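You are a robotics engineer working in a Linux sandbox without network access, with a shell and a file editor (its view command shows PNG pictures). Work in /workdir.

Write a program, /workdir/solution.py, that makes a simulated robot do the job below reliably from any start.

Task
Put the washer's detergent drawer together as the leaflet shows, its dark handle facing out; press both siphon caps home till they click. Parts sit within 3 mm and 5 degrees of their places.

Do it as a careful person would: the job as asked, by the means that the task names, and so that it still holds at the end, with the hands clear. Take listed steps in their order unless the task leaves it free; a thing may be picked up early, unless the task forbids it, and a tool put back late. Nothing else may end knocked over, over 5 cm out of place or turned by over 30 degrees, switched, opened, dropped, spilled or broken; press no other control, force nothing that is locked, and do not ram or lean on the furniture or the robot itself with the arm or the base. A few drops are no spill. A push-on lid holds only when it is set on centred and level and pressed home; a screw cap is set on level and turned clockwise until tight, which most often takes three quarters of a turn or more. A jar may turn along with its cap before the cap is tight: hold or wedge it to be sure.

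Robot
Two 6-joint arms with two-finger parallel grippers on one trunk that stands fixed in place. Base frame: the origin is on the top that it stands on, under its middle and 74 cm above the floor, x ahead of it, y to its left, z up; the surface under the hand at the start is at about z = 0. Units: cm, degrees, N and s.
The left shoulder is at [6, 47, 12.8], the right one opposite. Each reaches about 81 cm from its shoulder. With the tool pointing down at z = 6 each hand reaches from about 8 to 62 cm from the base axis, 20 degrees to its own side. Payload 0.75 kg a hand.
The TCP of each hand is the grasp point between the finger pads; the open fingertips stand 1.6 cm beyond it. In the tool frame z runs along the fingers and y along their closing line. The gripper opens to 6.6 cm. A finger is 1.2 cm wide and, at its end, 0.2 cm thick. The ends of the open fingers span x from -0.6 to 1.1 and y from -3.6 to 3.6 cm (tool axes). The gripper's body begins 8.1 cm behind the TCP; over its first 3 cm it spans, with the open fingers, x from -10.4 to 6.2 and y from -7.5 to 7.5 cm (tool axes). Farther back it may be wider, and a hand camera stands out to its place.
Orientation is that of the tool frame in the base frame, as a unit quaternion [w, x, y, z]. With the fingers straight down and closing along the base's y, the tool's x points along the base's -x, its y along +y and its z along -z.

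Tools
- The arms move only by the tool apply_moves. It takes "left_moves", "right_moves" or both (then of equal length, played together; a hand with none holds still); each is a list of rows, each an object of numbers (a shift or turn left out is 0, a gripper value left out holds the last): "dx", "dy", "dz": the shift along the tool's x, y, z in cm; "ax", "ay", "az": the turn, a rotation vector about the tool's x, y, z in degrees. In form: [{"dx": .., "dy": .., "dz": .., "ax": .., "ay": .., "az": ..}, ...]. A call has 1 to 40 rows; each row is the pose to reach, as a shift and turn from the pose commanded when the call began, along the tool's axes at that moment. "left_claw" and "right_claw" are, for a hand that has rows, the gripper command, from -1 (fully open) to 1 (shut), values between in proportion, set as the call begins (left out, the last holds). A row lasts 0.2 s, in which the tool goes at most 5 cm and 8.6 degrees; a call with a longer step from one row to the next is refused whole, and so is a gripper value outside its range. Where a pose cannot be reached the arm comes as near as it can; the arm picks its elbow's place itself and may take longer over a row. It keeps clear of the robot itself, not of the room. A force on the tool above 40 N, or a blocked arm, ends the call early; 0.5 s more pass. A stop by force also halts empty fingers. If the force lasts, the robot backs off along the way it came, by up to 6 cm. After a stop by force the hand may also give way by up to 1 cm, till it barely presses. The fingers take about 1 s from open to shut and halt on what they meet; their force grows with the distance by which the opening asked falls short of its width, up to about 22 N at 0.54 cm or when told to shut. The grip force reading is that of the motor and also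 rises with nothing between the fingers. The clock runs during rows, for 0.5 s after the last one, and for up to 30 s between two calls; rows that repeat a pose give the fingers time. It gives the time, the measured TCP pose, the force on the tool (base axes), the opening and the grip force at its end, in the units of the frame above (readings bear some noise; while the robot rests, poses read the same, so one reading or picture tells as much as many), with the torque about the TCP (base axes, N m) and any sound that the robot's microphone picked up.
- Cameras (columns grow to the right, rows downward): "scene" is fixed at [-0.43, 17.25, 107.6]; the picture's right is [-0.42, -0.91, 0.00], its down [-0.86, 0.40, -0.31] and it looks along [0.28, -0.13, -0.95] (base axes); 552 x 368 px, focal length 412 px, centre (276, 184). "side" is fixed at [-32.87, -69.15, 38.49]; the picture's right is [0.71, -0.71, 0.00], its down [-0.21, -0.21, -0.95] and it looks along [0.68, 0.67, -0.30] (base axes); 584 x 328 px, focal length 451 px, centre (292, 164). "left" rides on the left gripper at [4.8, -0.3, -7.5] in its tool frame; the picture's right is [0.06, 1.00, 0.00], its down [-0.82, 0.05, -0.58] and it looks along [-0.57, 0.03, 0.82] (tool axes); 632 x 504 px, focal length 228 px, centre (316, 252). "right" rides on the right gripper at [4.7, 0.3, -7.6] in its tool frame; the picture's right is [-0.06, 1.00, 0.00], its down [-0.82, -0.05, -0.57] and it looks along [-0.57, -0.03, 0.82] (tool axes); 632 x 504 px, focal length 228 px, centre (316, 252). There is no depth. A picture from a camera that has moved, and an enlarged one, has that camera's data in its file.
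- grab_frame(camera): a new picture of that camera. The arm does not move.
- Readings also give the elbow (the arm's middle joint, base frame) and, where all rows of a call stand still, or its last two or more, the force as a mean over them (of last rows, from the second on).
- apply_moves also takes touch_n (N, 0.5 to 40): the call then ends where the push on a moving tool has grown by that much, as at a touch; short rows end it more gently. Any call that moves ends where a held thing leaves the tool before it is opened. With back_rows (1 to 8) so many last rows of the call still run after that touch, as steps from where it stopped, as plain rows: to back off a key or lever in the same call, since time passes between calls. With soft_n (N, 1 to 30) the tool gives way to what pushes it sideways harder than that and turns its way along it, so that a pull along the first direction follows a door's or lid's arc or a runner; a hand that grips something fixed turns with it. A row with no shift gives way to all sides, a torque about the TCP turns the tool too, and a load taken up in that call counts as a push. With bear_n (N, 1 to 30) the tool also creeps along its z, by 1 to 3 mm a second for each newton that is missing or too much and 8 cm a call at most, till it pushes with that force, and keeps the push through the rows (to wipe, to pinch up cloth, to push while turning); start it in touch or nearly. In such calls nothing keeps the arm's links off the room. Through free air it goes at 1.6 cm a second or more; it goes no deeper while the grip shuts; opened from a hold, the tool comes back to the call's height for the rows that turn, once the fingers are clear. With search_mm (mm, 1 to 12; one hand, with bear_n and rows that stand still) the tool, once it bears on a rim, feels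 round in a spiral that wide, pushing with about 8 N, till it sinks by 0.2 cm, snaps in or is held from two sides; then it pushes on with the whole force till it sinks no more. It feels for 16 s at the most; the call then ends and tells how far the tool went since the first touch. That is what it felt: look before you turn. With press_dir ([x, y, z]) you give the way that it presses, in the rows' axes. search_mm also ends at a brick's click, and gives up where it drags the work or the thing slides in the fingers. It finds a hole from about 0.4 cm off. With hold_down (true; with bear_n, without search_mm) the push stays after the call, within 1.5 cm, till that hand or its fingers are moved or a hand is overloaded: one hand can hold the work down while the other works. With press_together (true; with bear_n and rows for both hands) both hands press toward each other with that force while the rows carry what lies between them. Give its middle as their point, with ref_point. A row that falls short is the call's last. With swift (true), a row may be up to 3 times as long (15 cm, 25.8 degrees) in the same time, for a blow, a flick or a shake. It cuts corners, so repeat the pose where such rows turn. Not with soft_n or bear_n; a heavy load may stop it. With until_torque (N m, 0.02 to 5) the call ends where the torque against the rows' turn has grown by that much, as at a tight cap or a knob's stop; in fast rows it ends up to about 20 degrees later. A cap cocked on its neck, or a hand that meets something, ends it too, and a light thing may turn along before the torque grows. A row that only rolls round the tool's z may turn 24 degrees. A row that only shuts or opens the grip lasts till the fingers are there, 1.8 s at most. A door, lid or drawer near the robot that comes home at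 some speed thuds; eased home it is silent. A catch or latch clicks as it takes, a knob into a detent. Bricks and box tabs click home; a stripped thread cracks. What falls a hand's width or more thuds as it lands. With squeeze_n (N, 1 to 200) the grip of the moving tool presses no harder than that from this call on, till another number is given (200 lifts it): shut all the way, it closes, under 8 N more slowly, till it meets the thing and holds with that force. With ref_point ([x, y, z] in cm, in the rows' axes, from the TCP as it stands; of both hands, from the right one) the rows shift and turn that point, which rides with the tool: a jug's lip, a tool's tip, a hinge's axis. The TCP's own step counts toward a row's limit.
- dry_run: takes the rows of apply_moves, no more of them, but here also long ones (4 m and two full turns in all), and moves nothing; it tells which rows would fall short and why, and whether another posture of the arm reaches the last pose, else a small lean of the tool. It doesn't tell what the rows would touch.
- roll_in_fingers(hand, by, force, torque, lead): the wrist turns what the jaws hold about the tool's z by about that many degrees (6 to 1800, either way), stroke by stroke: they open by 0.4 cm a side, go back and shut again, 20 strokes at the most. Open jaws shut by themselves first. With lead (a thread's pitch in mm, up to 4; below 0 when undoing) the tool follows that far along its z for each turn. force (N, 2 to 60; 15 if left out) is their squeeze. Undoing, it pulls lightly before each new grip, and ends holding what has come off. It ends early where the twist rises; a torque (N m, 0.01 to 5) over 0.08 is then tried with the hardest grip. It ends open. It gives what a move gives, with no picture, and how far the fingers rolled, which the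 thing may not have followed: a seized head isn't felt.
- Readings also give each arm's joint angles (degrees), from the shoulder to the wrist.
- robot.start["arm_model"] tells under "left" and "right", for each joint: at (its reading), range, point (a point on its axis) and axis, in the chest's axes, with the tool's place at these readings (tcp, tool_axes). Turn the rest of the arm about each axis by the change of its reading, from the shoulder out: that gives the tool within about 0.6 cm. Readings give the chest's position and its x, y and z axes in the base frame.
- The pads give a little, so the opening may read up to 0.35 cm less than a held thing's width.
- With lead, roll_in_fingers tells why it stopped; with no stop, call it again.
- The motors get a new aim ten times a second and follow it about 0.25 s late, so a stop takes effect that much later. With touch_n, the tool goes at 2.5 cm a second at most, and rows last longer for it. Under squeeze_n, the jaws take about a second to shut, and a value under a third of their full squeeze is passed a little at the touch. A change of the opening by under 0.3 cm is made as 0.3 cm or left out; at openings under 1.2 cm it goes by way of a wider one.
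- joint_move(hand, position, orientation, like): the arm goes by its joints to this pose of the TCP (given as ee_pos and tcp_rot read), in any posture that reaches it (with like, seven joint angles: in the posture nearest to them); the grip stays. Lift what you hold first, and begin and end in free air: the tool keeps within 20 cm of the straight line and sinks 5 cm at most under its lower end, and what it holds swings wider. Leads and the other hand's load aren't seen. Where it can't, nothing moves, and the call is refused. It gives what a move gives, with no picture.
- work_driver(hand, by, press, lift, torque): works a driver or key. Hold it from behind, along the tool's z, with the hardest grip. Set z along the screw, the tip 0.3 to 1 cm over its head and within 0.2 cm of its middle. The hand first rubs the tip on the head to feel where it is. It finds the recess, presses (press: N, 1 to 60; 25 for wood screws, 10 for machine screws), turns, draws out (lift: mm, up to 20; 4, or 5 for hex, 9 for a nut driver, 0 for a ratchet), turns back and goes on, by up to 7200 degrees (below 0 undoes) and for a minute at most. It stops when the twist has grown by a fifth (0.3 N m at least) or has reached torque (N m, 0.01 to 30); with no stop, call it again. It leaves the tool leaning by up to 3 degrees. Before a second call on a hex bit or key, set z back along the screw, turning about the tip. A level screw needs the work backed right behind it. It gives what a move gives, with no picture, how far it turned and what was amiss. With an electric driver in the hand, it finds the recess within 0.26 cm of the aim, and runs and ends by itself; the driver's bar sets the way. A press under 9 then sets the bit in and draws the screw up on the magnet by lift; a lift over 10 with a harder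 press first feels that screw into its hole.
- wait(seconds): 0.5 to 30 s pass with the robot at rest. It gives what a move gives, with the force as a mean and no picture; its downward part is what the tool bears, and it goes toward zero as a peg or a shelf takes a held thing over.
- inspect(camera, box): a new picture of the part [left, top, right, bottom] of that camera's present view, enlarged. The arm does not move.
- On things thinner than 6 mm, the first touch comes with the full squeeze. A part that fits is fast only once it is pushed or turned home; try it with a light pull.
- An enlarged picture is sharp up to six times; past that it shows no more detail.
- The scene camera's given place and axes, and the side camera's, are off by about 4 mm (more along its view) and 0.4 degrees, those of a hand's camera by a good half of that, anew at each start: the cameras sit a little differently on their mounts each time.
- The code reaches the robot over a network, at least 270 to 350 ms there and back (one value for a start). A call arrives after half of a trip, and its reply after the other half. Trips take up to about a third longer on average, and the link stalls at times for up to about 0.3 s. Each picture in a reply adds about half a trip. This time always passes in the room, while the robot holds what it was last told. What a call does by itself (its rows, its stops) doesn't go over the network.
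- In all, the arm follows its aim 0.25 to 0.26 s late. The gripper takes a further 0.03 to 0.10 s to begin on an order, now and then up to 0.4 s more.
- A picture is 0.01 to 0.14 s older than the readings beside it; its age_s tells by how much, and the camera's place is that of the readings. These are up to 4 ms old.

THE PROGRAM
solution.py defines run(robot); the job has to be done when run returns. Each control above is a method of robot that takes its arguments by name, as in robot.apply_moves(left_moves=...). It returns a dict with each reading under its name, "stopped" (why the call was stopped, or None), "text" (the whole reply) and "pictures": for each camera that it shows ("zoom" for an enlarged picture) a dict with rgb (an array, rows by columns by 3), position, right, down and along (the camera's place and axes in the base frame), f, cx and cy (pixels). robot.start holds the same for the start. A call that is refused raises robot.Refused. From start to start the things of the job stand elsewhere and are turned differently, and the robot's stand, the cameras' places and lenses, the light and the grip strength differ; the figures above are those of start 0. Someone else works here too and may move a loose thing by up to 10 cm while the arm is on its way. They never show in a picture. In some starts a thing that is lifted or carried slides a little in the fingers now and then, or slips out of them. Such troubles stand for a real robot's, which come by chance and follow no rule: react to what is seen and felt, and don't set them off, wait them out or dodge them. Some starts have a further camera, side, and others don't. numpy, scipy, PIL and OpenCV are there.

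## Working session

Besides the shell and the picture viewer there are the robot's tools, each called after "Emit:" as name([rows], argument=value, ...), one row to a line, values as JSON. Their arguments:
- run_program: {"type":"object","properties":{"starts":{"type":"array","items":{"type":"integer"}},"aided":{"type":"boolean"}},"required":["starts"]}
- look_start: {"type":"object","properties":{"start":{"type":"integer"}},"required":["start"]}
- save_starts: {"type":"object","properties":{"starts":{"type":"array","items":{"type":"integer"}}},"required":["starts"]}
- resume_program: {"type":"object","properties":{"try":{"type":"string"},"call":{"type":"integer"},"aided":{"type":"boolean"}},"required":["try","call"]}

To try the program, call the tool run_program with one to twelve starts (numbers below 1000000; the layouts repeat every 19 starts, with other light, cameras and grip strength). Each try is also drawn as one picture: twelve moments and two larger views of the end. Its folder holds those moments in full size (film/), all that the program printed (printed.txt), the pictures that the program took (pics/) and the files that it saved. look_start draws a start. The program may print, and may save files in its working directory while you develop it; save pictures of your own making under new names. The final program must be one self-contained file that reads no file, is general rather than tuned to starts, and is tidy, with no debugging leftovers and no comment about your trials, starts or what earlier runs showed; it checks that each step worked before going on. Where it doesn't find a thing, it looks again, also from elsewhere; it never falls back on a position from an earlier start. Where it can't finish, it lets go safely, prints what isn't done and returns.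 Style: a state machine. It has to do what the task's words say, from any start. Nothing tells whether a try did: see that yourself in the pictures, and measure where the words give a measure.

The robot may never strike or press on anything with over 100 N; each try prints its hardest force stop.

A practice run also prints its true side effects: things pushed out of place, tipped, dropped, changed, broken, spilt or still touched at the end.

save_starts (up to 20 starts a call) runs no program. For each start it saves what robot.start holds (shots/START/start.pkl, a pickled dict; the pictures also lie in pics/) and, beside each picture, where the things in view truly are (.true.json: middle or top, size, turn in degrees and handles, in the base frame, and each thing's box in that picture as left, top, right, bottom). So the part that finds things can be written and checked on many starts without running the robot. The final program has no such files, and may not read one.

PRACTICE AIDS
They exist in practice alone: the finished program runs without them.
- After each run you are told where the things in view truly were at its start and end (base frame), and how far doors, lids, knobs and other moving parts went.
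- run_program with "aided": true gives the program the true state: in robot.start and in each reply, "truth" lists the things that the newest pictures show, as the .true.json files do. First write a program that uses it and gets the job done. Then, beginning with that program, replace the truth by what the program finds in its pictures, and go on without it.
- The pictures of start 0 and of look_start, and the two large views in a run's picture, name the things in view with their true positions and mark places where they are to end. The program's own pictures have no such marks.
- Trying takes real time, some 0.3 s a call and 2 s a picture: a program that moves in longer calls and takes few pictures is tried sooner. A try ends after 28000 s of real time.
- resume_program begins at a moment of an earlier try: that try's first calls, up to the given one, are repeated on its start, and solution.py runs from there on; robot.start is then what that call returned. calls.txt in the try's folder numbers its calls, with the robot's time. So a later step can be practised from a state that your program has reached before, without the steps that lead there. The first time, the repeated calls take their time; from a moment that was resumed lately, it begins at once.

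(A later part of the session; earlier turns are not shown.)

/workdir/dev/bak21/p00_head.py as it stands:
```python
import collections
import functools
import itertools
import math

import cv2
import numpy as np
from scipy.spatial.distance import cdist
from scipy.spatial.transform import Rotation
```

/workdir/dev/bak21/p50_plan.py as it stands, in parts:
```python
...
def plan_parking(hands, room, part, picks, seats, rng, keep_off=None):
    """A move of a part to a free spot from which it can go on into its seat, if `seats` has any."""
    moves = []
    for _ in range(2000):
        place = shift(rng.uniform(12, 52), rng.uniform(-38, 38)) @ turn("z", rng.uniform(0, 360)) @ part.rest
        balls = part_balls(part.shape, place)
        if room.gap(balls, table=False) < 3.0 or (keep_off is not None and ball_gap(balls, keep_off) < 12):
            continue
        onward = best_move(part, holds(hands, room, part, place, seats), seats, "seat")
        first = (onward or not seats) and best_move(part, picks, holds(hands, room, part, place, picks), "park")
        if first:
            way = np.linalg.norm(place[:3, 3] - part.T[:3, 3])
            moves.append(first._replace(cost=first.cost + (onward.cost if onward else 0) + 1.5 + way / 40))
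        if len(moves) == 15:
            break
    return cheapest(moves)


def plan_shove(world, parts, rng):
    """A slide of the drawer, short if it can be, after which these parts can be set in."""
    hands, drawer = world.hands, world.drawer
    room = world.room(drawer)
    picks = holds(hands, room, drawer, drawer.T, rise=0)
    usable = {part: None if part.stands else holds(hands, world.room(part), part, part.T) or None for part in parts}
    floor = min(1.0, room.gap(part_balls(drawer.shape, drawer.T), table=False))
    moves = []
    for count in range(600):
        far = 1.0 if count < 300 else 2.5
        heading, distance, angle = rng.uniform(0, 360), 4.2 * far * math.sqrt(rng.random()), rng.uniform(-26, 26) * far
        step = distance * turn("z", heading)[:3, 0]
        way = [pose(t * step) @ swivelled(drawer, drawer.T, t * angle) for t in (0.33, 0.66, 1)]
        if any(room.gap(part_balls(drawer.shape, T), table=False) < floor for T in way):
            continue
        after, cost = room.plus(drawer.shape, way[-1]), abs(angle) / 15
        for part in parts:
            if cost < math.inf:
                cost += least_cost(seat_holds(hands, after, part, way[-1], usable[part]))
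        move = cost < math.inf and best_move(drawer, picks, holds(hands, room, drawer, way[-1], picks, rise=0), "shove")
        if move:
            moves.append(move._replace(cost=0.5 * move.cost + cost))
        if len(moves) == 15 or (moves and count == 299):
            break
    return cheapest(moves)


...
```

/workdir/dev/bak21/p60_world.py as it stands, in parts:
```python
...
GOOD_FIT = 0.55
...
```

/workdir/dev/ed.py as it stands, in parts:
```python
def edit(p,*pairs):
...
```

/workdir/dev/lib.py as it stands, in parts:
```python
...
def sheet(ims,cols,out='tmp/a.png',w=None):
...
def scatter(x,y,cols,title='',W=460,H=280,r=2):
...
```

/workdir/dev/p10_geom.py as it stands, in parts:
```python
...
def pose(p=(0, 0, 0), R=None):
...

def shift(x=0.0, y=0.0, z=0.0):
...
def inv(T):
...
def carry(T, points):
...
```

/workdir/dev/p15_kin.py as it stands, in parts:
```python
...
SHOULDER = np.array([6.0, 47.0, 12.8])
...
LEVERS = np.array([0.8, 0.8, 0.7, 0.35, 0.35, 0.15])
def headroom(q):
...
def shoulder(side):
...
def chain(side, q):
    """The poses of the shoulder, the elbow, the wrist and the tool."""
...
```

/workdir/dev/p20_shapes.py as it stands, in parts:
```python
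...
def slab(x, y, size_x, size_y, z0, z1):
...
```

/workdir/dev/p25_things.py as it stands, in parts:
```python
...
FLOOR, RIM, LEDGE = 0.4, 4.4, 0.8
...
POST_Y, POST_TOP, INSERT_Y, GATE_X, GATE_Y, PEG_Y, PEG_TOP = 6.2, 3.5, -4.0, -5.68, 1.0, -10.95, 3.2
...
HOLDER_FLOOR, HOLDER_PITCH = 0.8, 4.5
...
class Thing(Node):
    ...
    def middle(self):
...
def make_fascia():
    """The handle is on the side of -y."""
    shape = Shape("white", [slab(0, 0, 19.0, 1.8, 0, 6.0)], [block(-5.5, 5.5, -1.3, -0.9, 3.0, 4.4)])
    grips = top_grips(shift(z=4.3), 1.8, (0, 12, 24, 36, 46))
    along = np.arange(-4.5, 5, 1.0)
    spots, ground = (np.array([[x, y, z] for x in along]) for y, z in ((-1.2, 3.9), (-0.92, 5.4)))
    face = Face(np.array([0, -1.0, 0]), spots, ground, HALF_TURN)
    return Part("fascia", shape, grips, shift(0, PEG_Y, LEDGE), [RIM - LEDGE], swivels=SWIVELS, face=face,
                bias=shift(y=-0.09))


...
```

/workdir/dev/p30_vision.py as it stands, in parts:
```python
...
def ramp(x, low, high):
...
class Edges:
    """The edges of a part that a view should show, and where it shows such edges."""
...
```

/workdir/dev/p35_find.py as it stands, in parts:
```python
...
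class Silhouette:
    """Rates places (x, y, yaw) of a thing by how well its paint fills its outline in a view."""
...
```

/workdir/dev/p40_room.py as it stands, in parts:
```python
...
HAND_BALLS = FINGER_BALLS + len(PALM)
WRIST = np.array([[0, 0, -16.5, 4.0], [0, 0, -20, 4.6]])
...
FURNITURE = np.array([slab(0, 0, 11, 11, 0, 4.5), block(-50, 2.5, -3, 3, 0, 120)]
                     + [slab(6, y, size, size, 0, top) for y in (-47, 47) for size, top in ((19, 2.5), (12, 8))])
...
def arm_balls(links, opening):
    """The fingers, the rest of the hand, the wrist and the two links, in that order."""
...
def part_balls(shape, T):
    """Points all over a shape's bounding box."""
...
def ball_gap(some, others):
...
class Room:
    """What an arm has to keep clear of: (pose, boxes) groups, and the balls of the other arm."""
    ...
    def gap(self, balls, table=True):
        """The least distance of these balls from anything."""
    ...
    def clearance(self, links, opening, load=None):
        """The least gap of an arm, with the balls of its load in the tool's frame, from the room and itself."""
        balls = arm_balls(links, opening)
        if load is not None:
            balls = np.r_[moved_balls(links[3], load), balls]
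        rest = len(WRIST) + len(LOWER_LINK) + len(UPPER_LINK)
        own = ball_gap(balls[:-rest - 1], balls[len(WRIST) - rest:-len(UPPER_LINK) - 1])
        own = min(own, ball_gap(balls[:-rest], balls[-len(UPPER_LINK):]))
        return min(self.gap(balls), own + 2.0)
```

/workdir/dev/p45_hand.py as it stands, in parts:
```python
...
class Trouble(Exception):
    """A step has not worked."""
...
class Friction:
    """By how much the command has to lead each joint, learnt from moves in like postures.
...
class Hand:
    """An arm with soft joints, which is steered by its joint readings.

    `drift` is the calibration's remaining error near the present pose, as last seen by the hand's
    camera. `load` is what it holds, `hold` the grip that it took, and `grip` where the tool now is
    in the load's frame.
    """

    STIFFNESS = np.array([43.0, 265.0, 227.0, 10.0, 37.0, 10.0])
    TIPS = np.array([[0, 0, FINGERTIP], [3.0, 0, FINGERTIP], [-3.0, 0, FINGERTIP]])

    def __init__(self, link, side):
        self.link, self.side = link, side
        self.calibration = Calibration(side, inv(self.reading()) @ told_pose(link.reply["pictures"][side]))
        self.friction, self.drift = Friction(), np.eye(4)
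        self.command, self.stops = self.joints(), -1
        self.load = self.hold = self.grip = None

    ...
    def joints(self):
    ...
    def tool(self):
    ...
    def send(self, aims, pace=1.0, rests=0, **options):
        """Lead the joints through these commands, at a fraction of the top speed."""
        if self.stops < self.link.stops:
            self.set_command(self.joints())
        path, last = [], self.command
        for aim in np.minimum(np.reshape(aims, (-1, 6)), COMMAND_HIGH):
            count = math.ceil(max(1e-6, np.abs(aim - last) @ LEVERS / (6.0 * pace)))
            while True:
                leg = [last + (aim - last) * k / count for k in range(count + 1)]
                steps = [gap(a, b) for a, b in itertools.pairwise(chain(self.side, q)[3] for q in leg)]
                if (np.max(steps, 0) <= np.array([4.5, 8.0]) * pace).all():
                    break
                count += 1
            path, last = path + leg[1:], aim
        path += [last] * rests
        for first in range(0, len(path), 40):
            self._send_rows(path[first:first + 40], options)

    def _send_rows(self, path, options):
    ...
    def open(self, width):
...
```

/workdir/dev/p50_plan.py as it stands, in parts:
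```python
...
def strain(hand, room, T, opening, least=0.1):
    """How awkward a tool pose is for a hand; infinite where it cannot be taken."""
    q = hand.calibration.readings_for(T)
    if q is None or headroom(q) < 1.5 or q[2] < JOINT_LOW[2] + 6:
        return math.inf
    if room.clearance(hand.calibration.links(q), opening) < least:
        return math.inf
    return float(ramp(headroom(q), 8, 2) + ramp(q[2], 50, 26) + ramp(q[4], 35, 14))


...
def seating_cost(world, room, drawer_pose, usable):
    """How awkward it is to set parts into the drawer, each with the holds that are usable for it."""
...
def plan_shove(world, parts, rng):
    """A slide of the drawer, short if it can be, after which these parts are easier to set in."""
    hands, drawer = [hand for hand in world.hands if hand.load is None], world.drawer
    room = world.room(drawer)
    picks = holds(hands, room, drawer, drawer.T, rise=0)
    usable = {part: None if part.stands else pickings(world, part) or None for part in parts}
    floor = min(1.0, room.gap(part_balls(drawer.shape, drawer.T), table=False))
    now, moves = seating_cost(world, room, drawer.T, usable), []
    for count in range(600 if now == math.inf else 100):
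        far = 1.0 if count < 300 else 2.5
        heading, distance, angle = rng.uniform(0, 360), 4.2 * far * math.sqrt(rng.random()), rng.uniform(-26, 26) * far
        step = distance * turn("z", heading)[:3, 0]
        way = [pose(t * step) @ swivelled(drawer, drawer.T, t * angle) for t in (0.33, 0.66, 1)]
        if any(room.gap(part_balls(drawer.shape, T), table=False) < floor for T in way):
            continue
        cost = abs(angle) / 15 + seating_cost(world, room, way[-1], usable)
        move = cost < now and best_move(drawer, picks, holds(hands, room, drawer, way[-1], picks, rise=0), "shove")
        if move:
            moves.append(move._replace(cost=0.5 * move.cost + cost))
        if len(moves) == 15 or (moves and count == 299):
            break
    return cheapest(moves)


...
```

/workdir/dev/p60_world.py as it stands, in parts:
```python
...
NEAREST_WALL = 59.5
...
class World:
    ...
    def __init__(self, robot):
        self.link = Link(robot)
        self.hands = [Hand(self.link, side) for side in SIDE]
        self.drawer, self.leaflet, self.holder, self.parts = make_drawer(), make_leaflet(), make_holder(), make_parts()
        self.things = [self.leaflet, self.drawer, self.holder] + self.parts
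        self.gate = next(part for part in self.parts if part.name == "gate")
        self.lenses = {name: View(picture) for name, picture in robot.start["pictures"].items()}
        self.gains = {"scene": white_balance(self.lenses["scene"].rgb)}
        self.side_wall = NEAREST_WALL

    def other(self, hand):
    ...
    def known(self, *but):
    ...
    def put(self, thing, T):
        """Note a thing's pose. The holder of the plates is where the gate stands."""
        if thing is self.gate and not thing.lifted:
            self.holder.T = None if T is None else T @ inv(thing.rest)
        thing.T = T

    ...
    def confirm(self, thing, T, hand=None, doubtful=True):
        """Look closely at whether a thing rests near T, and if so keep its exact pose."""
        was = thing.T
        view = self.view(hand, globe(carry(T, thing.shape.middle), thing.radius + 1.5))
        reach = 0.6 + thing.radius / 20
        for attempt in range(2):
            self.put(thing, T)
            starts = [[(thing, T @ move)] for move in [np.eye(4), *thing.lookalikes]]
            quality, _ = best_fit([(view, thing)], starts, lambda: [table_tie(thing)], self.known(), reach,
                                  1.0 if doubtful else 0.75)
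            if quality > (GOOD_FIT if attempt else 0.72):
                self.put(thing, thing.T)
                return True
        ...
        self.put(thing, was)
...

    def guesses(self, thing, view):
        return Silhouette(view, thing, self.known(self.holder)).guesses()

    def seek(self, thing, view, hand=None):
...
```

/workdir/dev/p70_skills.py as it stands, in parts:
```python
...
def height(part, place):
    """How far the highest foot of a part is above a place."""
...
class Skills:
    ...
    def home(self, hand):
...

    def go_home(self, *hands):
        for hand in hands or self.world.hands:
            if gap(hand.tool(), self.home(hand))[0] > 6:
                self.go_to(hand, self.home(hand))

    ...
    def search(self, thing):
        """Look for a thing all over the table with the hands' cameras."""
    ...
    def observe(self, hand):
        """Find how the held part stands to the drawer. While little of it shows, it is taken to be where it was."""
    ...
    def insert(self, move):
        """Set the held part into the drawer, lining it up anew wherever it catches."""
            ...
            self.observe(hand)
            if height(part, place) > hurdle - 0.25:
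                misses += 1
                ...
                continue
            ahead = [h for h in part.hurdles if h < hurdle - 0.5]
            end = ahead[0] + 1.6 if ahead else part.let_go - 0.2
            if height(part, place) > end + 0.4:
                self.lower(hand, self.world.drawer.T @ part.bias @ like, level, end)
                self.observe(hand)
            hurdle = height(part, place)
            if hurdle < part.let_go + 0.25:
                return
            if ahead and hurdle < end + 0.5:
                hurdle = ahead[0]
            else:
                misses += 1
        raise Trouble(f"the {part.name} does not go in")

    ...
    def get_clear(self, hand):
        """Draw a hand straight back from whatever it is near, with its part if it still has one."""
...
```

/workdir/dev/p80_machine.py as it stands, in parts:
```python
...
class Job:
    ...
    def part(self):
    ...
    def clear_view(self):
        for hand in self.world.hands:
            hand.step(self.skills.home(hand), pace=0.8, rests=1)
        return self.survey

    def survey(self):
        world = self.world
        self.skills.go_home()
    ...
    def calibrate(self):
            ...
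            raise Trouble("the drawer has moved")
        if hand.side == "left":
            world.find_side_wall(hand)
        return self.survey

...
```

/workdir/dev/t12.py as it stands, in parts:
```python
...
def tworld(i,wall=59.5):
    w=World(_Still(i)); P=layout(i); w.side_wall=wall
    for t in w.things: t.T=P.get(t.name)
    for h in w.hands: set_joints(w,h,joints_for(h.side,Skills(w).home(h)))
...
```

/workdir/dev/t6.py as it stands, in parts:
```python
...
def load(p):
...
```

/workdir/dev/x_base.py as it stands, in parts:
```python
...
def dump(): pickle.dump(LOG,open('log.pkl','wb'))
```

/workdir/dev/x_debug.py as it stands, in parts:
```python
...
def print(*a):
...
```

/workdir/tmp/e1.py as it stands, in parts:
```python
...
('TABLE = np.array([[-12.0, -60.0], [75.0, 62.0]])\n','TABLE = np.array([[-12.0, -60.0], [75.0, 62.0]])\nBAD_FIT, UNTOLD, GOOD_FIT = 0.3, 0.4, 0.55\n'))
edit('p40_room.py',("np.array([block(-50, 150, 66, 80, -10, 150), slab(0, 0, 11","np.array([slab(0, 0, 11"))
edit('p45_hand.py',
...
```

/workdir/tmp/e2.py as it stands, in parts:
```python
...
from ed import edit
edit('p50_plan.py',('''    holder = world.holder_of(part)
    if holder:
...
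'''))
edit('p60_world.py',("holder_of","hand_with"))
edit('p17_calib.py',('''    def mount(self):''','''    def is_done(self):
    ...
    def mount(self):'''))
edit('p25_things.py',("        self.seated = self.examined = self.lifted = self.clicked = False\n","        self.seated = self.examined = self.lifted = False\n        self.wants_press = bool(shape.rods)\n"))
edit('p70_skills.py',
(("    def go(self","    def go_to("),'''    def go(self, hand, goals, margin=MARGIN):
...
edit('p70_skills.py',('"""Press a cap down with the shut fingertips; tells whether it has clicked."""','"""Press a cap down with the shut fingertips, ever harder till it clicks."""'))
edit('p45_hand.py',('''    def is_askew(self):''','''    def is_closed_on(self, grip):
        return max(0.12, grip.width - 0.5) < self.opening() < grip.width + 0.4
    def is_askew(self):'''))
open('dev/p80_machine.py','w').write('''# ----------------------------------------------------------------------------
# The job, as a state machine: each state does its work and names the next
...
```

```bash
cd /workdir; cat > dev/t35.py <<'E'
from lib import *
import re
D=[x for f in sorted(glob.glob('runs/023_*/dry.pkl')) for x in pickle.load(open(f,'rb'))]
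B=[];F=[];J=[]
for side,path,t in D:
    m=re.search(r'short: row (\d+).*\(row (\d+): ([^;]*);',t)
    k=int(m[1])-1 if m else 40
    F+=[(side,q) for q in path[max(0,k-12):max(0,k-2):3]] if m else [(side,path[-1])]
    if m: (B if 'body' in m[3] else J).append((side,path[k],m[3],path[k-1]))
print(len(B),len(F),collections.Counter(j[2] for j in J))
for j in J[:14]: print(j[0],j[1].round(),j[2][:8])
pickle.dump((B,F),open('tmp/BF.pkl','wb'))
def feats(side,q):
    L=chain(side,q); b=arm_balls(L,6.6); s=shoulder(side); hand=b[:HAND_BALLS+2]; low=b[HAND_BALLS+2:-4]
    return dict(base=Room([(np.eye(4),[x for x in FURNITURE[2:] if x[0,1]*s[1]>0])]).gap(hand,False),trunk=Room([(np.eye(4),FURNITURE[:2])]).gap(b[:-4],False),upper=ball_gap(hand,b[-4:]),
      lower=ball_gap(hand[:-2],low[:-1]),sh=ball_gap(hand,np.array([[*s,0]])),elbow=q[2],waist=q[0],pitch=q[4],lift=q[1])
FB=[feats(*b[:2]) for b in B]; FF=[feats(*f) for f in F]
ims=[]
for a,b in (('base','sh'),('elbow','pitch'),('trunk','waist'),('upper','sh'),('lower','pitch'),('elbow','base')):
    ims.append(scatter(np.array([f[a] for f in FF+FB]),np.array([f[b] for f in FF+FB]),[(0,170,0)]*len(FF)+[(255,0,0)]*len(FB),b+' vs '+a,W=560,H=400))
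sheet(ims,3)
E
python dev/t35.py
```

```text
204 3276 Counter({'joint 6 at its end (1 is at the shoulder)': 175, 'the arm is stretched': 7, 'joint 5 at its end (1 is at the shoulder)': 3, 'joint 4 at its end (1 is at the shoulder)': 2, 'joint 5, 6 at its end (1 is at the shoulder)': 1})
right [  60.   -6.  108.    0.   80. -122.] joint 6 
left [  56.   38.   59.   31.   78. -131.] the arm 
left [  49.   29.   65.   19.   81. -136.] joint 6 
right [  31.  -23.  153.    1.   44. -150.] joint 6 
right [  50.  -12.  138.   -3.   46. -129.] joint 6 
right [-25.   7. 133.  34.  83. 137.] joint 6 
right [  61.  -15.  105.  -13.  102. -120.] joint 6 
left [  57.   25.   67.  -11.   99. -127.] joint 6 
left [ 69.  13. 116. -81.  42. -51.] joint 6 
right [  45.   -9.  118.    0.   71. -137.] joint 6 
left [  61.   -4.  128.  -12.   77. -115.] joint 6 
right [  55.   24.   74.    0.   82. -125.] joint 6 
right [  40.   -2.  123.  -25.   73. -133.] joint 6 
right [  59.   32.   65.    2.   64. -123.] joint 6 
```

View /workdir/tmp/a.png

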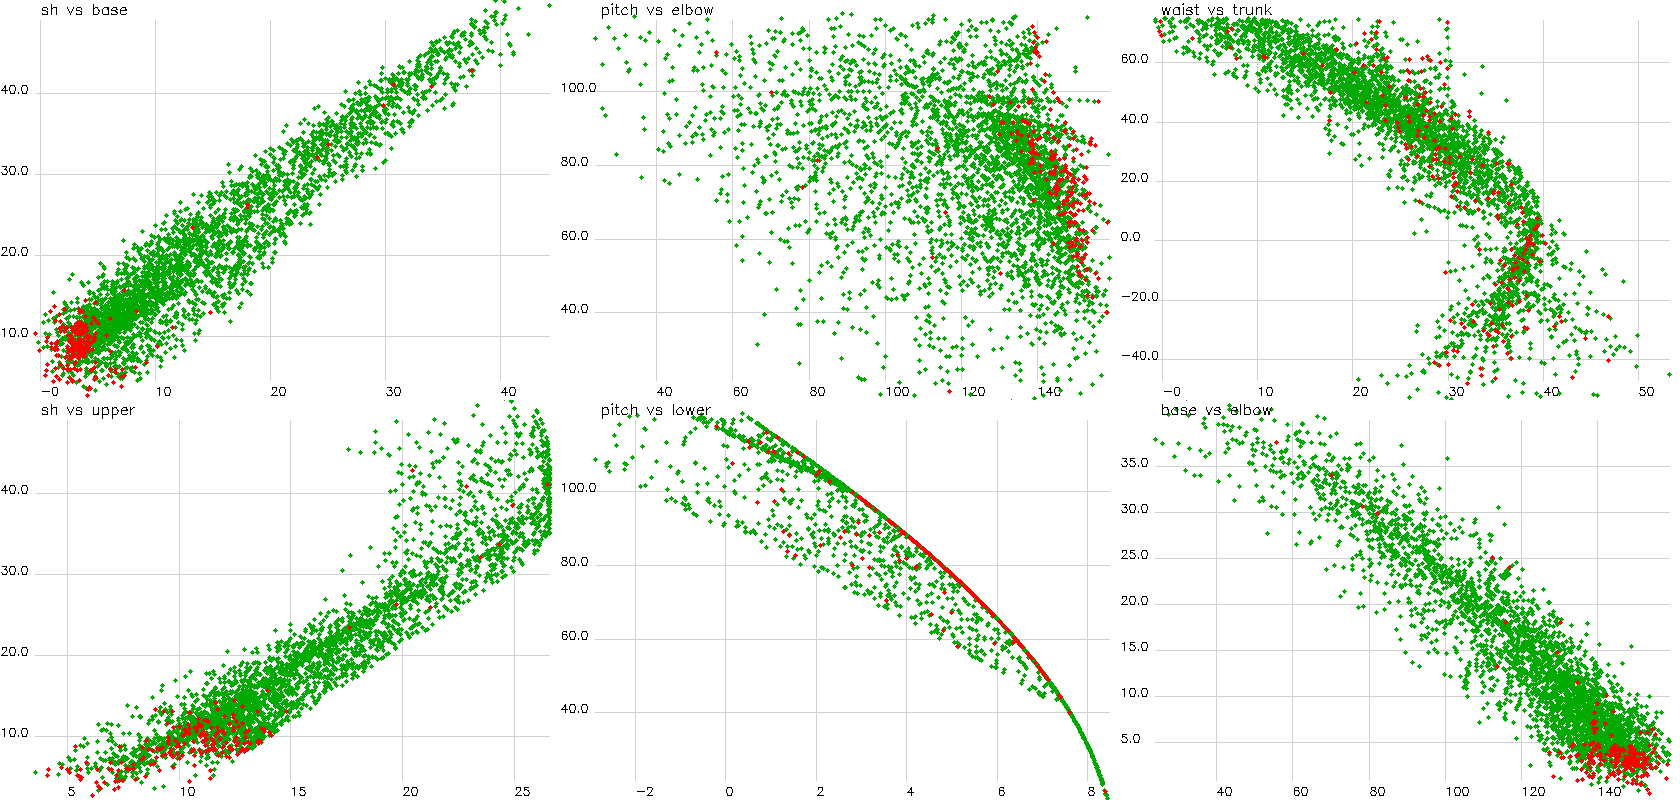

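```bash
cd /workdir; cat > dev/t36.py <<'E'
from lib import *
from scipy.optimize import differential_evolution
B,F=pickle.load(open('tmp/BF.pkl','rb'))
B=[b for b in B if abs(b[1][0])+abs(b[1][5])<170 or b[1][2]>135]
def balls(side,q):
    b=arm_balls(chain(side,q),4.7)[:HAND_BALLS+2].copy(); b[:,:2]=np.abs(b[:,:2]-shoulder(side)[:2]); return b
XB=np.array([balls(b[0],b[3]) for b in B]); XF=np.array([balls(*f) for f in F if f[1][2]>110])
def g(X,p):
    r=[]
    for sx,sy,top in (p[:3],p[3:6]):
        o=X[...,:3]-(sx,sy,top); r.append((np.sqrt((np.maximum(o,0)**2).sum(2))+np.minimum(o.max(2),0)-X[...,3]).min(1))
    return np.minimum(*r)
f=lambda p:8*np.clip(g(XB,p)+0.3,0,2).mean()+np.clip(-g(XF,p),0,3).mean()
r=differential_evolution(f,[(8,16),(8,16),(0,10),(4,13),(4,13),(6,28)],seed=0,maxiter=25,popsize=8); print(r.x,len(XB),len(XF))
for p in (r.x,[13,13,4,9,9,16]):
  print(np.percentile(g(XB,p),(5,50,80,90,95,99)),(g(XF,p)<0).mean(),g(np.array([balls('right',np.array(q)) for q in ([-26.,0.1,145.7,33.5,75.5,-156.6],[-45,-13.6,150.1,28.9,93.8,-116.6])]),p))
for b,x in zip(B,g(XB,r.x)):
    if x>0.8: print(b[0],b[1].round(),round(x,1),chain(b[0],b[1])[3][:3,3].round())
E
python dev/t36.py
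```

```text
[12.17 15.44  9.13  6.16 12.85 19.07] 192 2324
[-4.71 -1.65 -0.76 -0.53 -0.32 -0.11] 0.26247848537005164 [-1.5  -1.95]
[-3.44 -1.02  0.48  1.2   1.74  3.59] 0.18158347676419967 [-0.08 -2.96]
right [ 72.  10. 117. -35.  19. -79.] 16.1 [24. -3.  8.]
```

```bash
cd /workdir; cat > tmp/e3.py <<'E'
import sys; sys.path.insert(0,'dev')
from ed import edit
edit('p40_room.py',
('''        return min(self.gap(balls), own + 2.0)
''','''        return min(self.gap(balls), own + 2.0, KEEP_OUT.gap(balls[-rest - HAND_BALLS:len(WRIST) - rest], table=False) + 0.5)


# The robot lets no hand come this near to the foot of an arm.
KEEP_OUT = Room([(shift(SHOULDER[0], y), [slab(0, 0, 24.5, 31, 0, 9), slab(0, 0, 13, 26, 0, 19)]) for y in (-47, 47)])
'''))
edit('p45_hand.py',
('''        for first in range(0, len(path), 40):
            self._send_rows(path[first:first + 40], options)
''','''        # A call's rows must turn by less than half a turn in all.
        for first in range(0, len(path), 25):
            self._send_rows(path[first:first + 25], options)
'''),
("self.friction, self.drift = Friction(), np.eye(4)","self.friction, self.drift, self.mishaps = Friction(), np.eye(4), []"),
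("    in the load's frame.\n","    in the load's frame. `mishaps` are the postures in which something has gone wrong.\n"))
edit('p50_plan.py',
("    return float(ramp(headroom(q), 8, 2) + ramp(q[2], 50, 26) + ramp(q[4], 35, 14))\n",
"""    shy = sum(2.5 * math.exp(-(np.abs(q - mishap) @ LEVERS / 20) ** 2) for mishap in hand.mishaps)
    return float(ramp(headroom(q), 8, 2) + ramp(q[2], 50, 26) + ramp(q[4], 35, 14) + shy)
"""),
('''        cost = abs(angle) / 15 + seating_cost(world, room, way[-1], usable)
''','''        moved, turned = gap(world.drawer_at_first @ pose(drawer.shape.middle), way[-1] @ pose(drawer.shape.middle))
        cost = abs(angle) / 15 + 10 * ramp(max(moved / 5, turned / 30), 0.85, 1.2) + seating_cost(world, room, way[-1], usable)
'''),
('''    now, moves = seating_cost(world, room, drawer.T, usable), []
    for count in range(600 if now == math.inf else 100):
''','''    moves = []
    for count in range(600):
'''),
("move = cost < now and best_move","move = cost < math.inf and best_move"),
("after which these parts are easier to set in","after which these parts can be set in"))
edit('p60_world.py',
("        self.side_wall = NEAREST_WALL\n","        self.side_wall, self.drawer_at_first = NEAREST_WALL, None\n"),
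('''            self.holder.T = None if T is None else T @ inv(thing.rest)
''','''            self.holder.T = None if T is None else T @ inv(thing.rest)
'''),
('''            if quality > (GOOD_FIT if attempt else 0.72):
''','''            shown = Edges(view, thing, self.known()).search(4).open.sum() / max(1, len(Edges(view, thing).p))
            if quality > (GOOD_FIT if attempt else 0.72) and shown > 0.3:
'''),
('''        return Silhouette(view, thing, self.known(self.holder)).guesses()
''','''        """Likely poses of a thing, where there is room for it. The dividers stand in the holder's outer slots."""
        found = Silhouette(view, thing, self.known(self.holder)).guesses()
        if thing.shape.colour == "grey" and self.holder.T is not None:
            found = [self.holder.T @ shift(y=y) @ thing.rest for y in (-HOLDER_PITCH, HOLDER_PITCH)] + found
        others = [other for other in self.known(thing, self.holder) if other is not self.leaflet]
        room = self.room(thing, self.holder)
        return [T for T in found if thing is self.leaflet or (room.gap(part_balls(thing.shape, T), table=False) > -1.5 and all(
            np.linalg.norm(carry(T, thing.shape.middle) - other.middle()) > 1.5 for other in others))]
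'''))
edit('p25_things.py',("grips, shift(0, PEG_Y, LEDGE), [RIM","grips, shift(0, PEG_Y - 0.1, LEDGE), [RIM"),("bias=shift(y=-0.09)","bias=shift(y=-0.1)"))
edit('p70_skills.py',
(("            if height(part, place) > hurdle - 0.25:","        raise Trouble(f\"the {part.name} does not go in"),'''            ahead = [h for h in part.hurdles if h < hurdle - 0.5]
            end = ahead[0] + 1.6 if ahead else part.let_go - 0.2
            if end + 0.4 < height(part, place) < hurdle - 0.25:
                self.lower(hand, self.world.drawer.T @ like, level, end)
                self.observe(hand)
            reached = height(part, place)
            if reached < part.let_go + 0.25:
                return
            if ahead and reached < end + 0.5:
                hurdle = ahead[0]
            else:
                hurdle, misses = max([reached] + [h for h in part.hurdles if h < reached + 1.8]), misses + 1
'''),
('''    def go_home(self, *hands):
        for hand in hands or self.world.hands:
            if gap(hand.tool(), self.home(hand))[0] > 6:
''','''    def is_home(self, hand):
        return gap(hand.tool(), self.home(hand))[0] < 6

    def go_home(self, *hands):
        for hand in hands or self.world.hands:
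            if not self.is_home(hand):
'''))
edit('p80_machine.py',
('''        for hand in self.world.hands:
            self.skills.get_clear(hand)
        return self.survey
''','''        for hand in self.world.hands:
            if not self.skills.is_home(hand):
                hand.mishaps.append(hand.joints())
                self.skills.get_clear(hand)
        return self.survey
'''),
('''        if hand.side == "left":
''','''        world.drawer_at_first = world.drawer.T
        if hand.side == "left":
'''))
E
python tmp/e3.py; sed -i 's/    for t in w.things: t.T=P.get(t.name)/    for t in w.things: t.T=P.get(t.name)\n    w.drawer_at_first=w.drawer.T/' dev/t12.py;  (python dev/t12.py "range(0,10)" 59.5 > tmp/o1 2>&1 & python dev/t12.py "range(10,19)" 59.5 > tmp/o2 2>&1; wait); cat tmp/o1 tmp/o2;  (python dev/t17.py "range(0,10)" > tmp/o1 2>&1 & python dev/t17.py "range(10,19)" > tmp/o2 2>&1; wait); cat tmp/o1 tmp/o2 | cut -c1-200
```

```text
0 [ 23.  -3. -67.]  | r2.5/e108 | r4.9/e95 | l0.4/e52 | l0.2/e75 | l0.7/e84 | r0.4/e101 | r0.0/e102 | r1.7/e128 2s
1 [ 25.  -0. -81.]  | r2.6/e105 | r4.2 r2.5/e110 | l0.3/e57 | l0.0/e81 | l0.0/e89 | r0.7/e91 | r7.5 r0.2/e104 | r6.2 r3.6/e119 3s
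2 [  21.    2. -112.]  | r7.1 r2.5/e96 | r4.4 r2.5/e116 | NONE | l0.2/e88 | l0.7/e119 | r7.9 l2.1/e112 | l4.5(shove 1.5 18) l9.1 l2.0/e97 | r5.6 l3.9/e132 12s
3 [31.  1. 87.]  | r4.1 r2.5/e98 | r4.3 r2.5/e85 | l0.0/e74 | l0.1/e55 | l0.2/e63 | r0.2/e65 | r0.7/e62 | r4.7 r0.8/e45 3s
4 [  23.   -4. -172.]  | r4.2 r2.5/e132 | r4.2 r2.5/e88 | l1.7/e78 | l0.2/e74 | l0.5/e47 | r0.2/e67 | r0.7/e71 | r2.1/e47 3s
5 [ 37.   3. -96.]  | r4.1 r2.6/e70 | r4.2 r2.6/e86 | l0.2/e62 | l0.0/e67 | l0.0/e72 | r0.2/e62 | r0.0/e65 | r0.2/e71 3s
6 [ 31.   3. -88.]  | r6.2 r2.5/e89 | r6.5 r2.5/e100 | l0.0/e62 | l0.0/e80 | l0.0/e86 | r0.2/e75 | r0.0/e78 | r1.5/e83 3s
7 [  29.   -3. -103.]  | r4.0/e110 | r2.5/e75 | l0.8/e44 | l0.0/e65 | l0.0/e71 | r7.5 r0.3/e91 | r0.0/e94 | r4.1 l1.4/e102 5s
8 [  22.    7. -116.]  | r4.6 l2.5/e107 | r4.2 r2.5/e98 | l0.2/e80 | l0.0/e100 | l0.0/e102 | r5.3 l0.2/e110 | r3.4 l1.3/e110 | l3.6/e136 4s
9 [ 23.  -2. -77.]  | r4.1/e105 | r2.5/e112 | l0.3/e54 | l0.2/e76 | l0.2/e99 | r0.7/e107 | r0.2/e109 | r5.3 r3.5/e125 2s
10 [ 24.  -1. -98.]  | l4.7 l2.5/e101 | r4.1 r2.5/e120 | l0.6/e49 | l0.1/e78 | l0.0/e84 | r1.4/e93 | r1.1/e107 | NONE 2s
11 [ 32.   4. -94.]  | l4.0/e101 | r4.2 r2.6/e95 | l0.0/e64 | l0.0/e80 | l0.0/e85 | r0.2/e68 | r0.0/e71 | r1.6/e89 2s
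12 [ 34.   3. -95.]  | r4.2 r2.6/e81 | r2.8/e102 | l0.1/e55 | l0.0/e73 | l0.0/e78 | r0.2/e68 | r0.0/e71 | r0.8/e90 2s
13 [ 35.  -2. -93.]  | l4.2 l2.5/e60 | r4.1 r2.5/e107 | l1.4(shove 4.1 10) l0.9/e43 | l0.1/e55 | l0.0/e63 | r0.0/e66 | r0.0/e83 | r0.1/e76 8s
14 [ 30.  11. -89.]  | r3.0/e63 | r4.2 r2.5/e60 | l0.0/e88 | l0.0/e100 | l0.0/e105 | r0.7/e64 | r2.7/e94 | r3.3/e86 2s
15 [ 27.   5. -98.]  | r4.4 r2.5/e74 | r4.9 r2.5/e87 | l0.2/e77 | l0.0/e97 | l0.0/e102 | r1.6/e72 | r1.0/e101 | l1.3(shove 3.2 9) r9.8 l2.3/e128 4s
16 [ 37.  -1. -86.]  | r4.2 r2.6/e87 | r2.6/e100 | l0.8(shove 3.8 2) l0.9/e50 | l0.1/e54 | l0.0/e63 | r0.0/e60 | r0.0/e77 | r0.0/e74 6s
17 [32. -1. 91.]  | r2.5/e89 | r3.9/e75 | l0.0/e67 | l0.3/e55 | l0.2/e55 | r0.2/e69 | r0.7/e66 | r0.5/e48 1s
18 [24.  1. 88.]  | r1.8(fascia) r6.5 r2.5/e108 | r6.1 r2.5/e105 | l0.2/e67 | r0.8(shove 3.5 2) l1.8/e57 | l0.7/e86 | r0.0/e65 | r0.2/e61 | r0.2/e67 14s
0 dr.99 fa.76 so.86 bl.96 ga.81 bl.92 gr.94 ri.93 le.86 []  12 3s
1 dr.97 fa.83 so.94 bl.72 ga.95 bl.83 gr.96 ri.95 le.94 []  12 5s
2 dr.96 fa.90 so.76 bl.87 ga.92 bl.93 gr.88 ri.89 le.83 []  12 3s
3 dr.94 fa.92 so.95 bl.94 ga.88 bl.93 gr.96 ri.90 le.92 []  12 4s
4 dr.98 fa.78 so.88 bl.96 ga.85 bl.93 gr.93 ri.89 le.88 []  12 3s
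5 dr.99 fa.70 fa.82 so.94 bl.89 ga.88 bl.78 gr.87 ri.94 le.89 []  12 3s
6 dr.98 fa.89 so.94 bl.93 ga.87 bl.87 gr.81 ri.87 le.87 []  blue cap 0.7 -89 12 3s
7 dr.88 fa.94 so.77 bl.90 ga.93 bl.70 bl.70 gr.95 ri.95 le.92 []  12 3s
8 dr.87 fa.82 so.94 bl.91 ga.89 bl.95 gr.96 ri.85 le.88 []  12 3s
9 dr.99 fa.98 so.93 bl.91 ga.96 bl.95 gr.96 ri.95 le.96 []  12 2s
10 dr.84 fa.81 so.86 bl.98 ga.86 bl.88 gr.79 ri.89 le.94 []  12 4s
11 dr.97 fa.93 so.91 bl.91 ga.96 bl.92 gr.96 ri.95 le.96 []  12 3s
12 dr.90 fa.95 so.77 bl.96 ga.88 bl.96 gr.95 ri.89 le.94 []  12 4s
13 dr.89 fa.75 so.96 bl.83 ga.84 bl.96 gr.90 ri.94 le.92 []  12 3s
14 dr.98 fa.84 so.96 bl.91 ga.04 ga.04 ga.84 bl.95 gr.95 ri.86 le.88 []  14 3s
15 dr.89 fa.87 so.91 bl.88 ga.88 bl.96 gr.68 gr.68 ri.93 le.95 []  12 4s
16 dr.99 fa.95 so.97 bl.98 ga.94 bl.95 gr.96 ri.95 le.95 []  12 3s
17 dr.99 fa.90 so.95 bl.87 ga.90 bl.86 gr.95 ri.88 le.90 []  12 3s
18 dr.96 fa.89 so.91 bl.95 ga.91 bl.61 bl.64 gr.92 ri.96 le.94 []  12 4s
```

```bash
cd /workdir; wc -l dev/p*.py; cat dev/p00_head.py dev/p10_geom.py dev/p15_kin.py
```

```text
    11 dev/p00_head.py
    78 dev/p10_geom.py
    48 dev/p15_kin.py
    51 dev/p17_calib.py
   161 dev/p20_shapes.py
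   169 dev/p25_things.py
   222 dev/p30_vision.py
   187 dev/p35_find.py
    78 dev/p40_room.py
   237 dev/p45_hand.py
   222 dev/p50_plan.py
   163 dev/p60_world.py
   337 dev/p70_skills.py
   134 dev/p80_machine.py
  2098 total
import collections
import contextlib
import functools
import itertools
import math

import cv2
import numpy as np
from scipy.spatial.distance import cdist
from scipy.spatial.transform import Rotation

# ----------------------------------------------------------------------------
# Poses: 4 x 4 matrices in cm; angles are degrees unless a name says otherwise
# ----------------------------------------------------------------------------

UP = np.array([0.0, 0.0, 1.0])


def unit(v):
    v = np.asarray(v, float)
    return v / np.maximum(np.linalg.norm(v, axis=-1, keepdims=True), 1e-12)


def pose(p=(0, 0, 0), R=None):
    T = np.eye(4)
    T[:3, 3] = p
    if R is not None:
        T[:3, :3] = R
    return T


def shift(x=0.0, y=0.0, z=0.0):
    return pose((x, y, z))


def turn(axis, angle):
    c, s = math.cos(math.radians(angle)), math.sin(math.radians(angle))
    i, j = {"x": (1, 2), "y": (2, 0), "z": (0, 1)}[axis]
    T = np.eye(4)
    T[i, i], T[i, j], T[j, i], T[j, j] = c, -s, s, c
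    return T


def inv(T):
    return pose(-T[:3, :3].T @ T[:3, 3], T[:3, :3].T)


def carry(T, points):
    return np.asarray(points, float) @ T[:3, :3].T + T[:3, 3]


def from_twist(v):
    """The pose for a shift (cm) and a rotation vector (radians)."""
    return pose(v[:3], cv2.Rodrigues(np.array(v[3:], float))[0])


def to_twist(T):
    return np.r_[T[:3, 3], Rotation.from_matrix(T[:3, :3]).as_rotvec()]


def gap(A, B):
    """The distance and the angle between two poses."""
    v = to_twist(inv(A) @ B)
    return float(np.linalg.norm(v[:3])), math.degrees(np.linalg.norm(v[3:]))


def yaw_of(T):
    return math.degrees(math.atan2(T[1, 0], T[0, 0]))


def wrap(angle):
    return (angle + 180.0) % 360.0 - 180.0


def angle_between(a, b):
    return math.degrees(math.acos(float(np.clip(unit(a) @ unit(b), -1, 1))))


def skew(v):
    return np.array([[0, -v[2], v[1]], [v[2], 0, -v[0]], [-v[1], v[0], 0]])


def adjoint(T):
    A = np.zeros((6, 6))
    A[:3, :3] = A[3:, 3:] = T[:3, :3]
    A[:3, 3:] = skew(T[:3, 3]) @ T[:3, :3]
    return A


# ----------------------------------------------------------------------------
# Kinematics of an arm
# ----------------------------------------------------------------------------

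SHOULDER = np.array([6.0, 47.0, 12.8])
UPPER_ARM, FOREARM, HAND = np.array([6.0, 0.0, 30.0]), 30.0, 20.0
SIDE = {"left": -1, "right": 1}
# The waist stops short of its range: beyond this the arm meets the robot's body.
JOINT_LOW = np.array([-55.0, -70.0, 20.0, -120.0, 12.0, -168.0])
JOINT_HIGH = np.array([76.0, 66.0, 160.0, 120.0, 122.0, 168.0])
COMMAND_HIGH = np.r_[JOINT_HIGH[0] + 0.2, JOINT_HIGH[1:] + 5]
# About how far a degree of each joint moves the hand, in cm.
LEVERS = np.array([0.8, 0.8, 0.7, 0.35, 0.35, 0.15])


def headroom(q):
    return float(np.minimum(q - JOINT_LOW, JOINT_HIGH - q).min())


def shoulder(side):
    return SHOULDER * (1, -SIDE[side], 1)


def chain(side, q):
    """The poses of the shoulder, the elbow, the wrist and the tool."""
    s = SIDE[side]
    base = pose(shoulder(side)) @ turn("z", s * q[0]) @ turn("y", q[1])
    elbow = base @ pose(UPPER_ARM) @ turn("y", q[2])
    wrist = elbow @ shift(z=FOREARM) @ turn("z", s * q[3]) @ turn("y", q[4])
    return base, elbow, wrist, wrist @ turn("z", s * q[5]) @ shift(z=HAND)


def joints_for(side, T):
    """The joint angles, elbow up, for a tool pose; None if it is too far off."""
    s, upper = SIDE[side], math.hypot(UPPER_ARM[0], UPPER_ARM[2])
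    x, y, z = T[:3, 3] - HAND * T[:3, 2] - shoulder(side)
    reach = math.sqrt(x * x + y * y + z * z)
    if not 5 < reach < upper + FOREARM:
        return None
    waist, slope = math.degrees(math.atan2(y, x)), math.degrees(math.acos(z / reach))
    first = slope - math.degrees(math.acos((reach ** 2 + upper ** 2 - FOREARM ** 2) / (2 * reach * upper)))
    second = slope + math.degrees(math.acos((reach ** 2 + FOREARM ** 2 - upper ** 2) / (2 * reach * FOREARM)))
    lift = first - math.degrees(math.atan2(UPPER_ARM[0], UPPER_ARM[2]))
    R = (turn("z", waist) @ turn("y", second))[:3, :3].T @ T[:3, :3]
    roll, pitch, spin = math.atan2(R[1, 2], R[0, 2]), math.acos(min(1, max(-1, R[2, 2]))), math.atan2(R[2, 1], -R[2, 0])
    return np.array([s * waist, lift, second - lift, s * math.degrees(roll), math.degrees(pitch), s * math.degrees(spin)])
```

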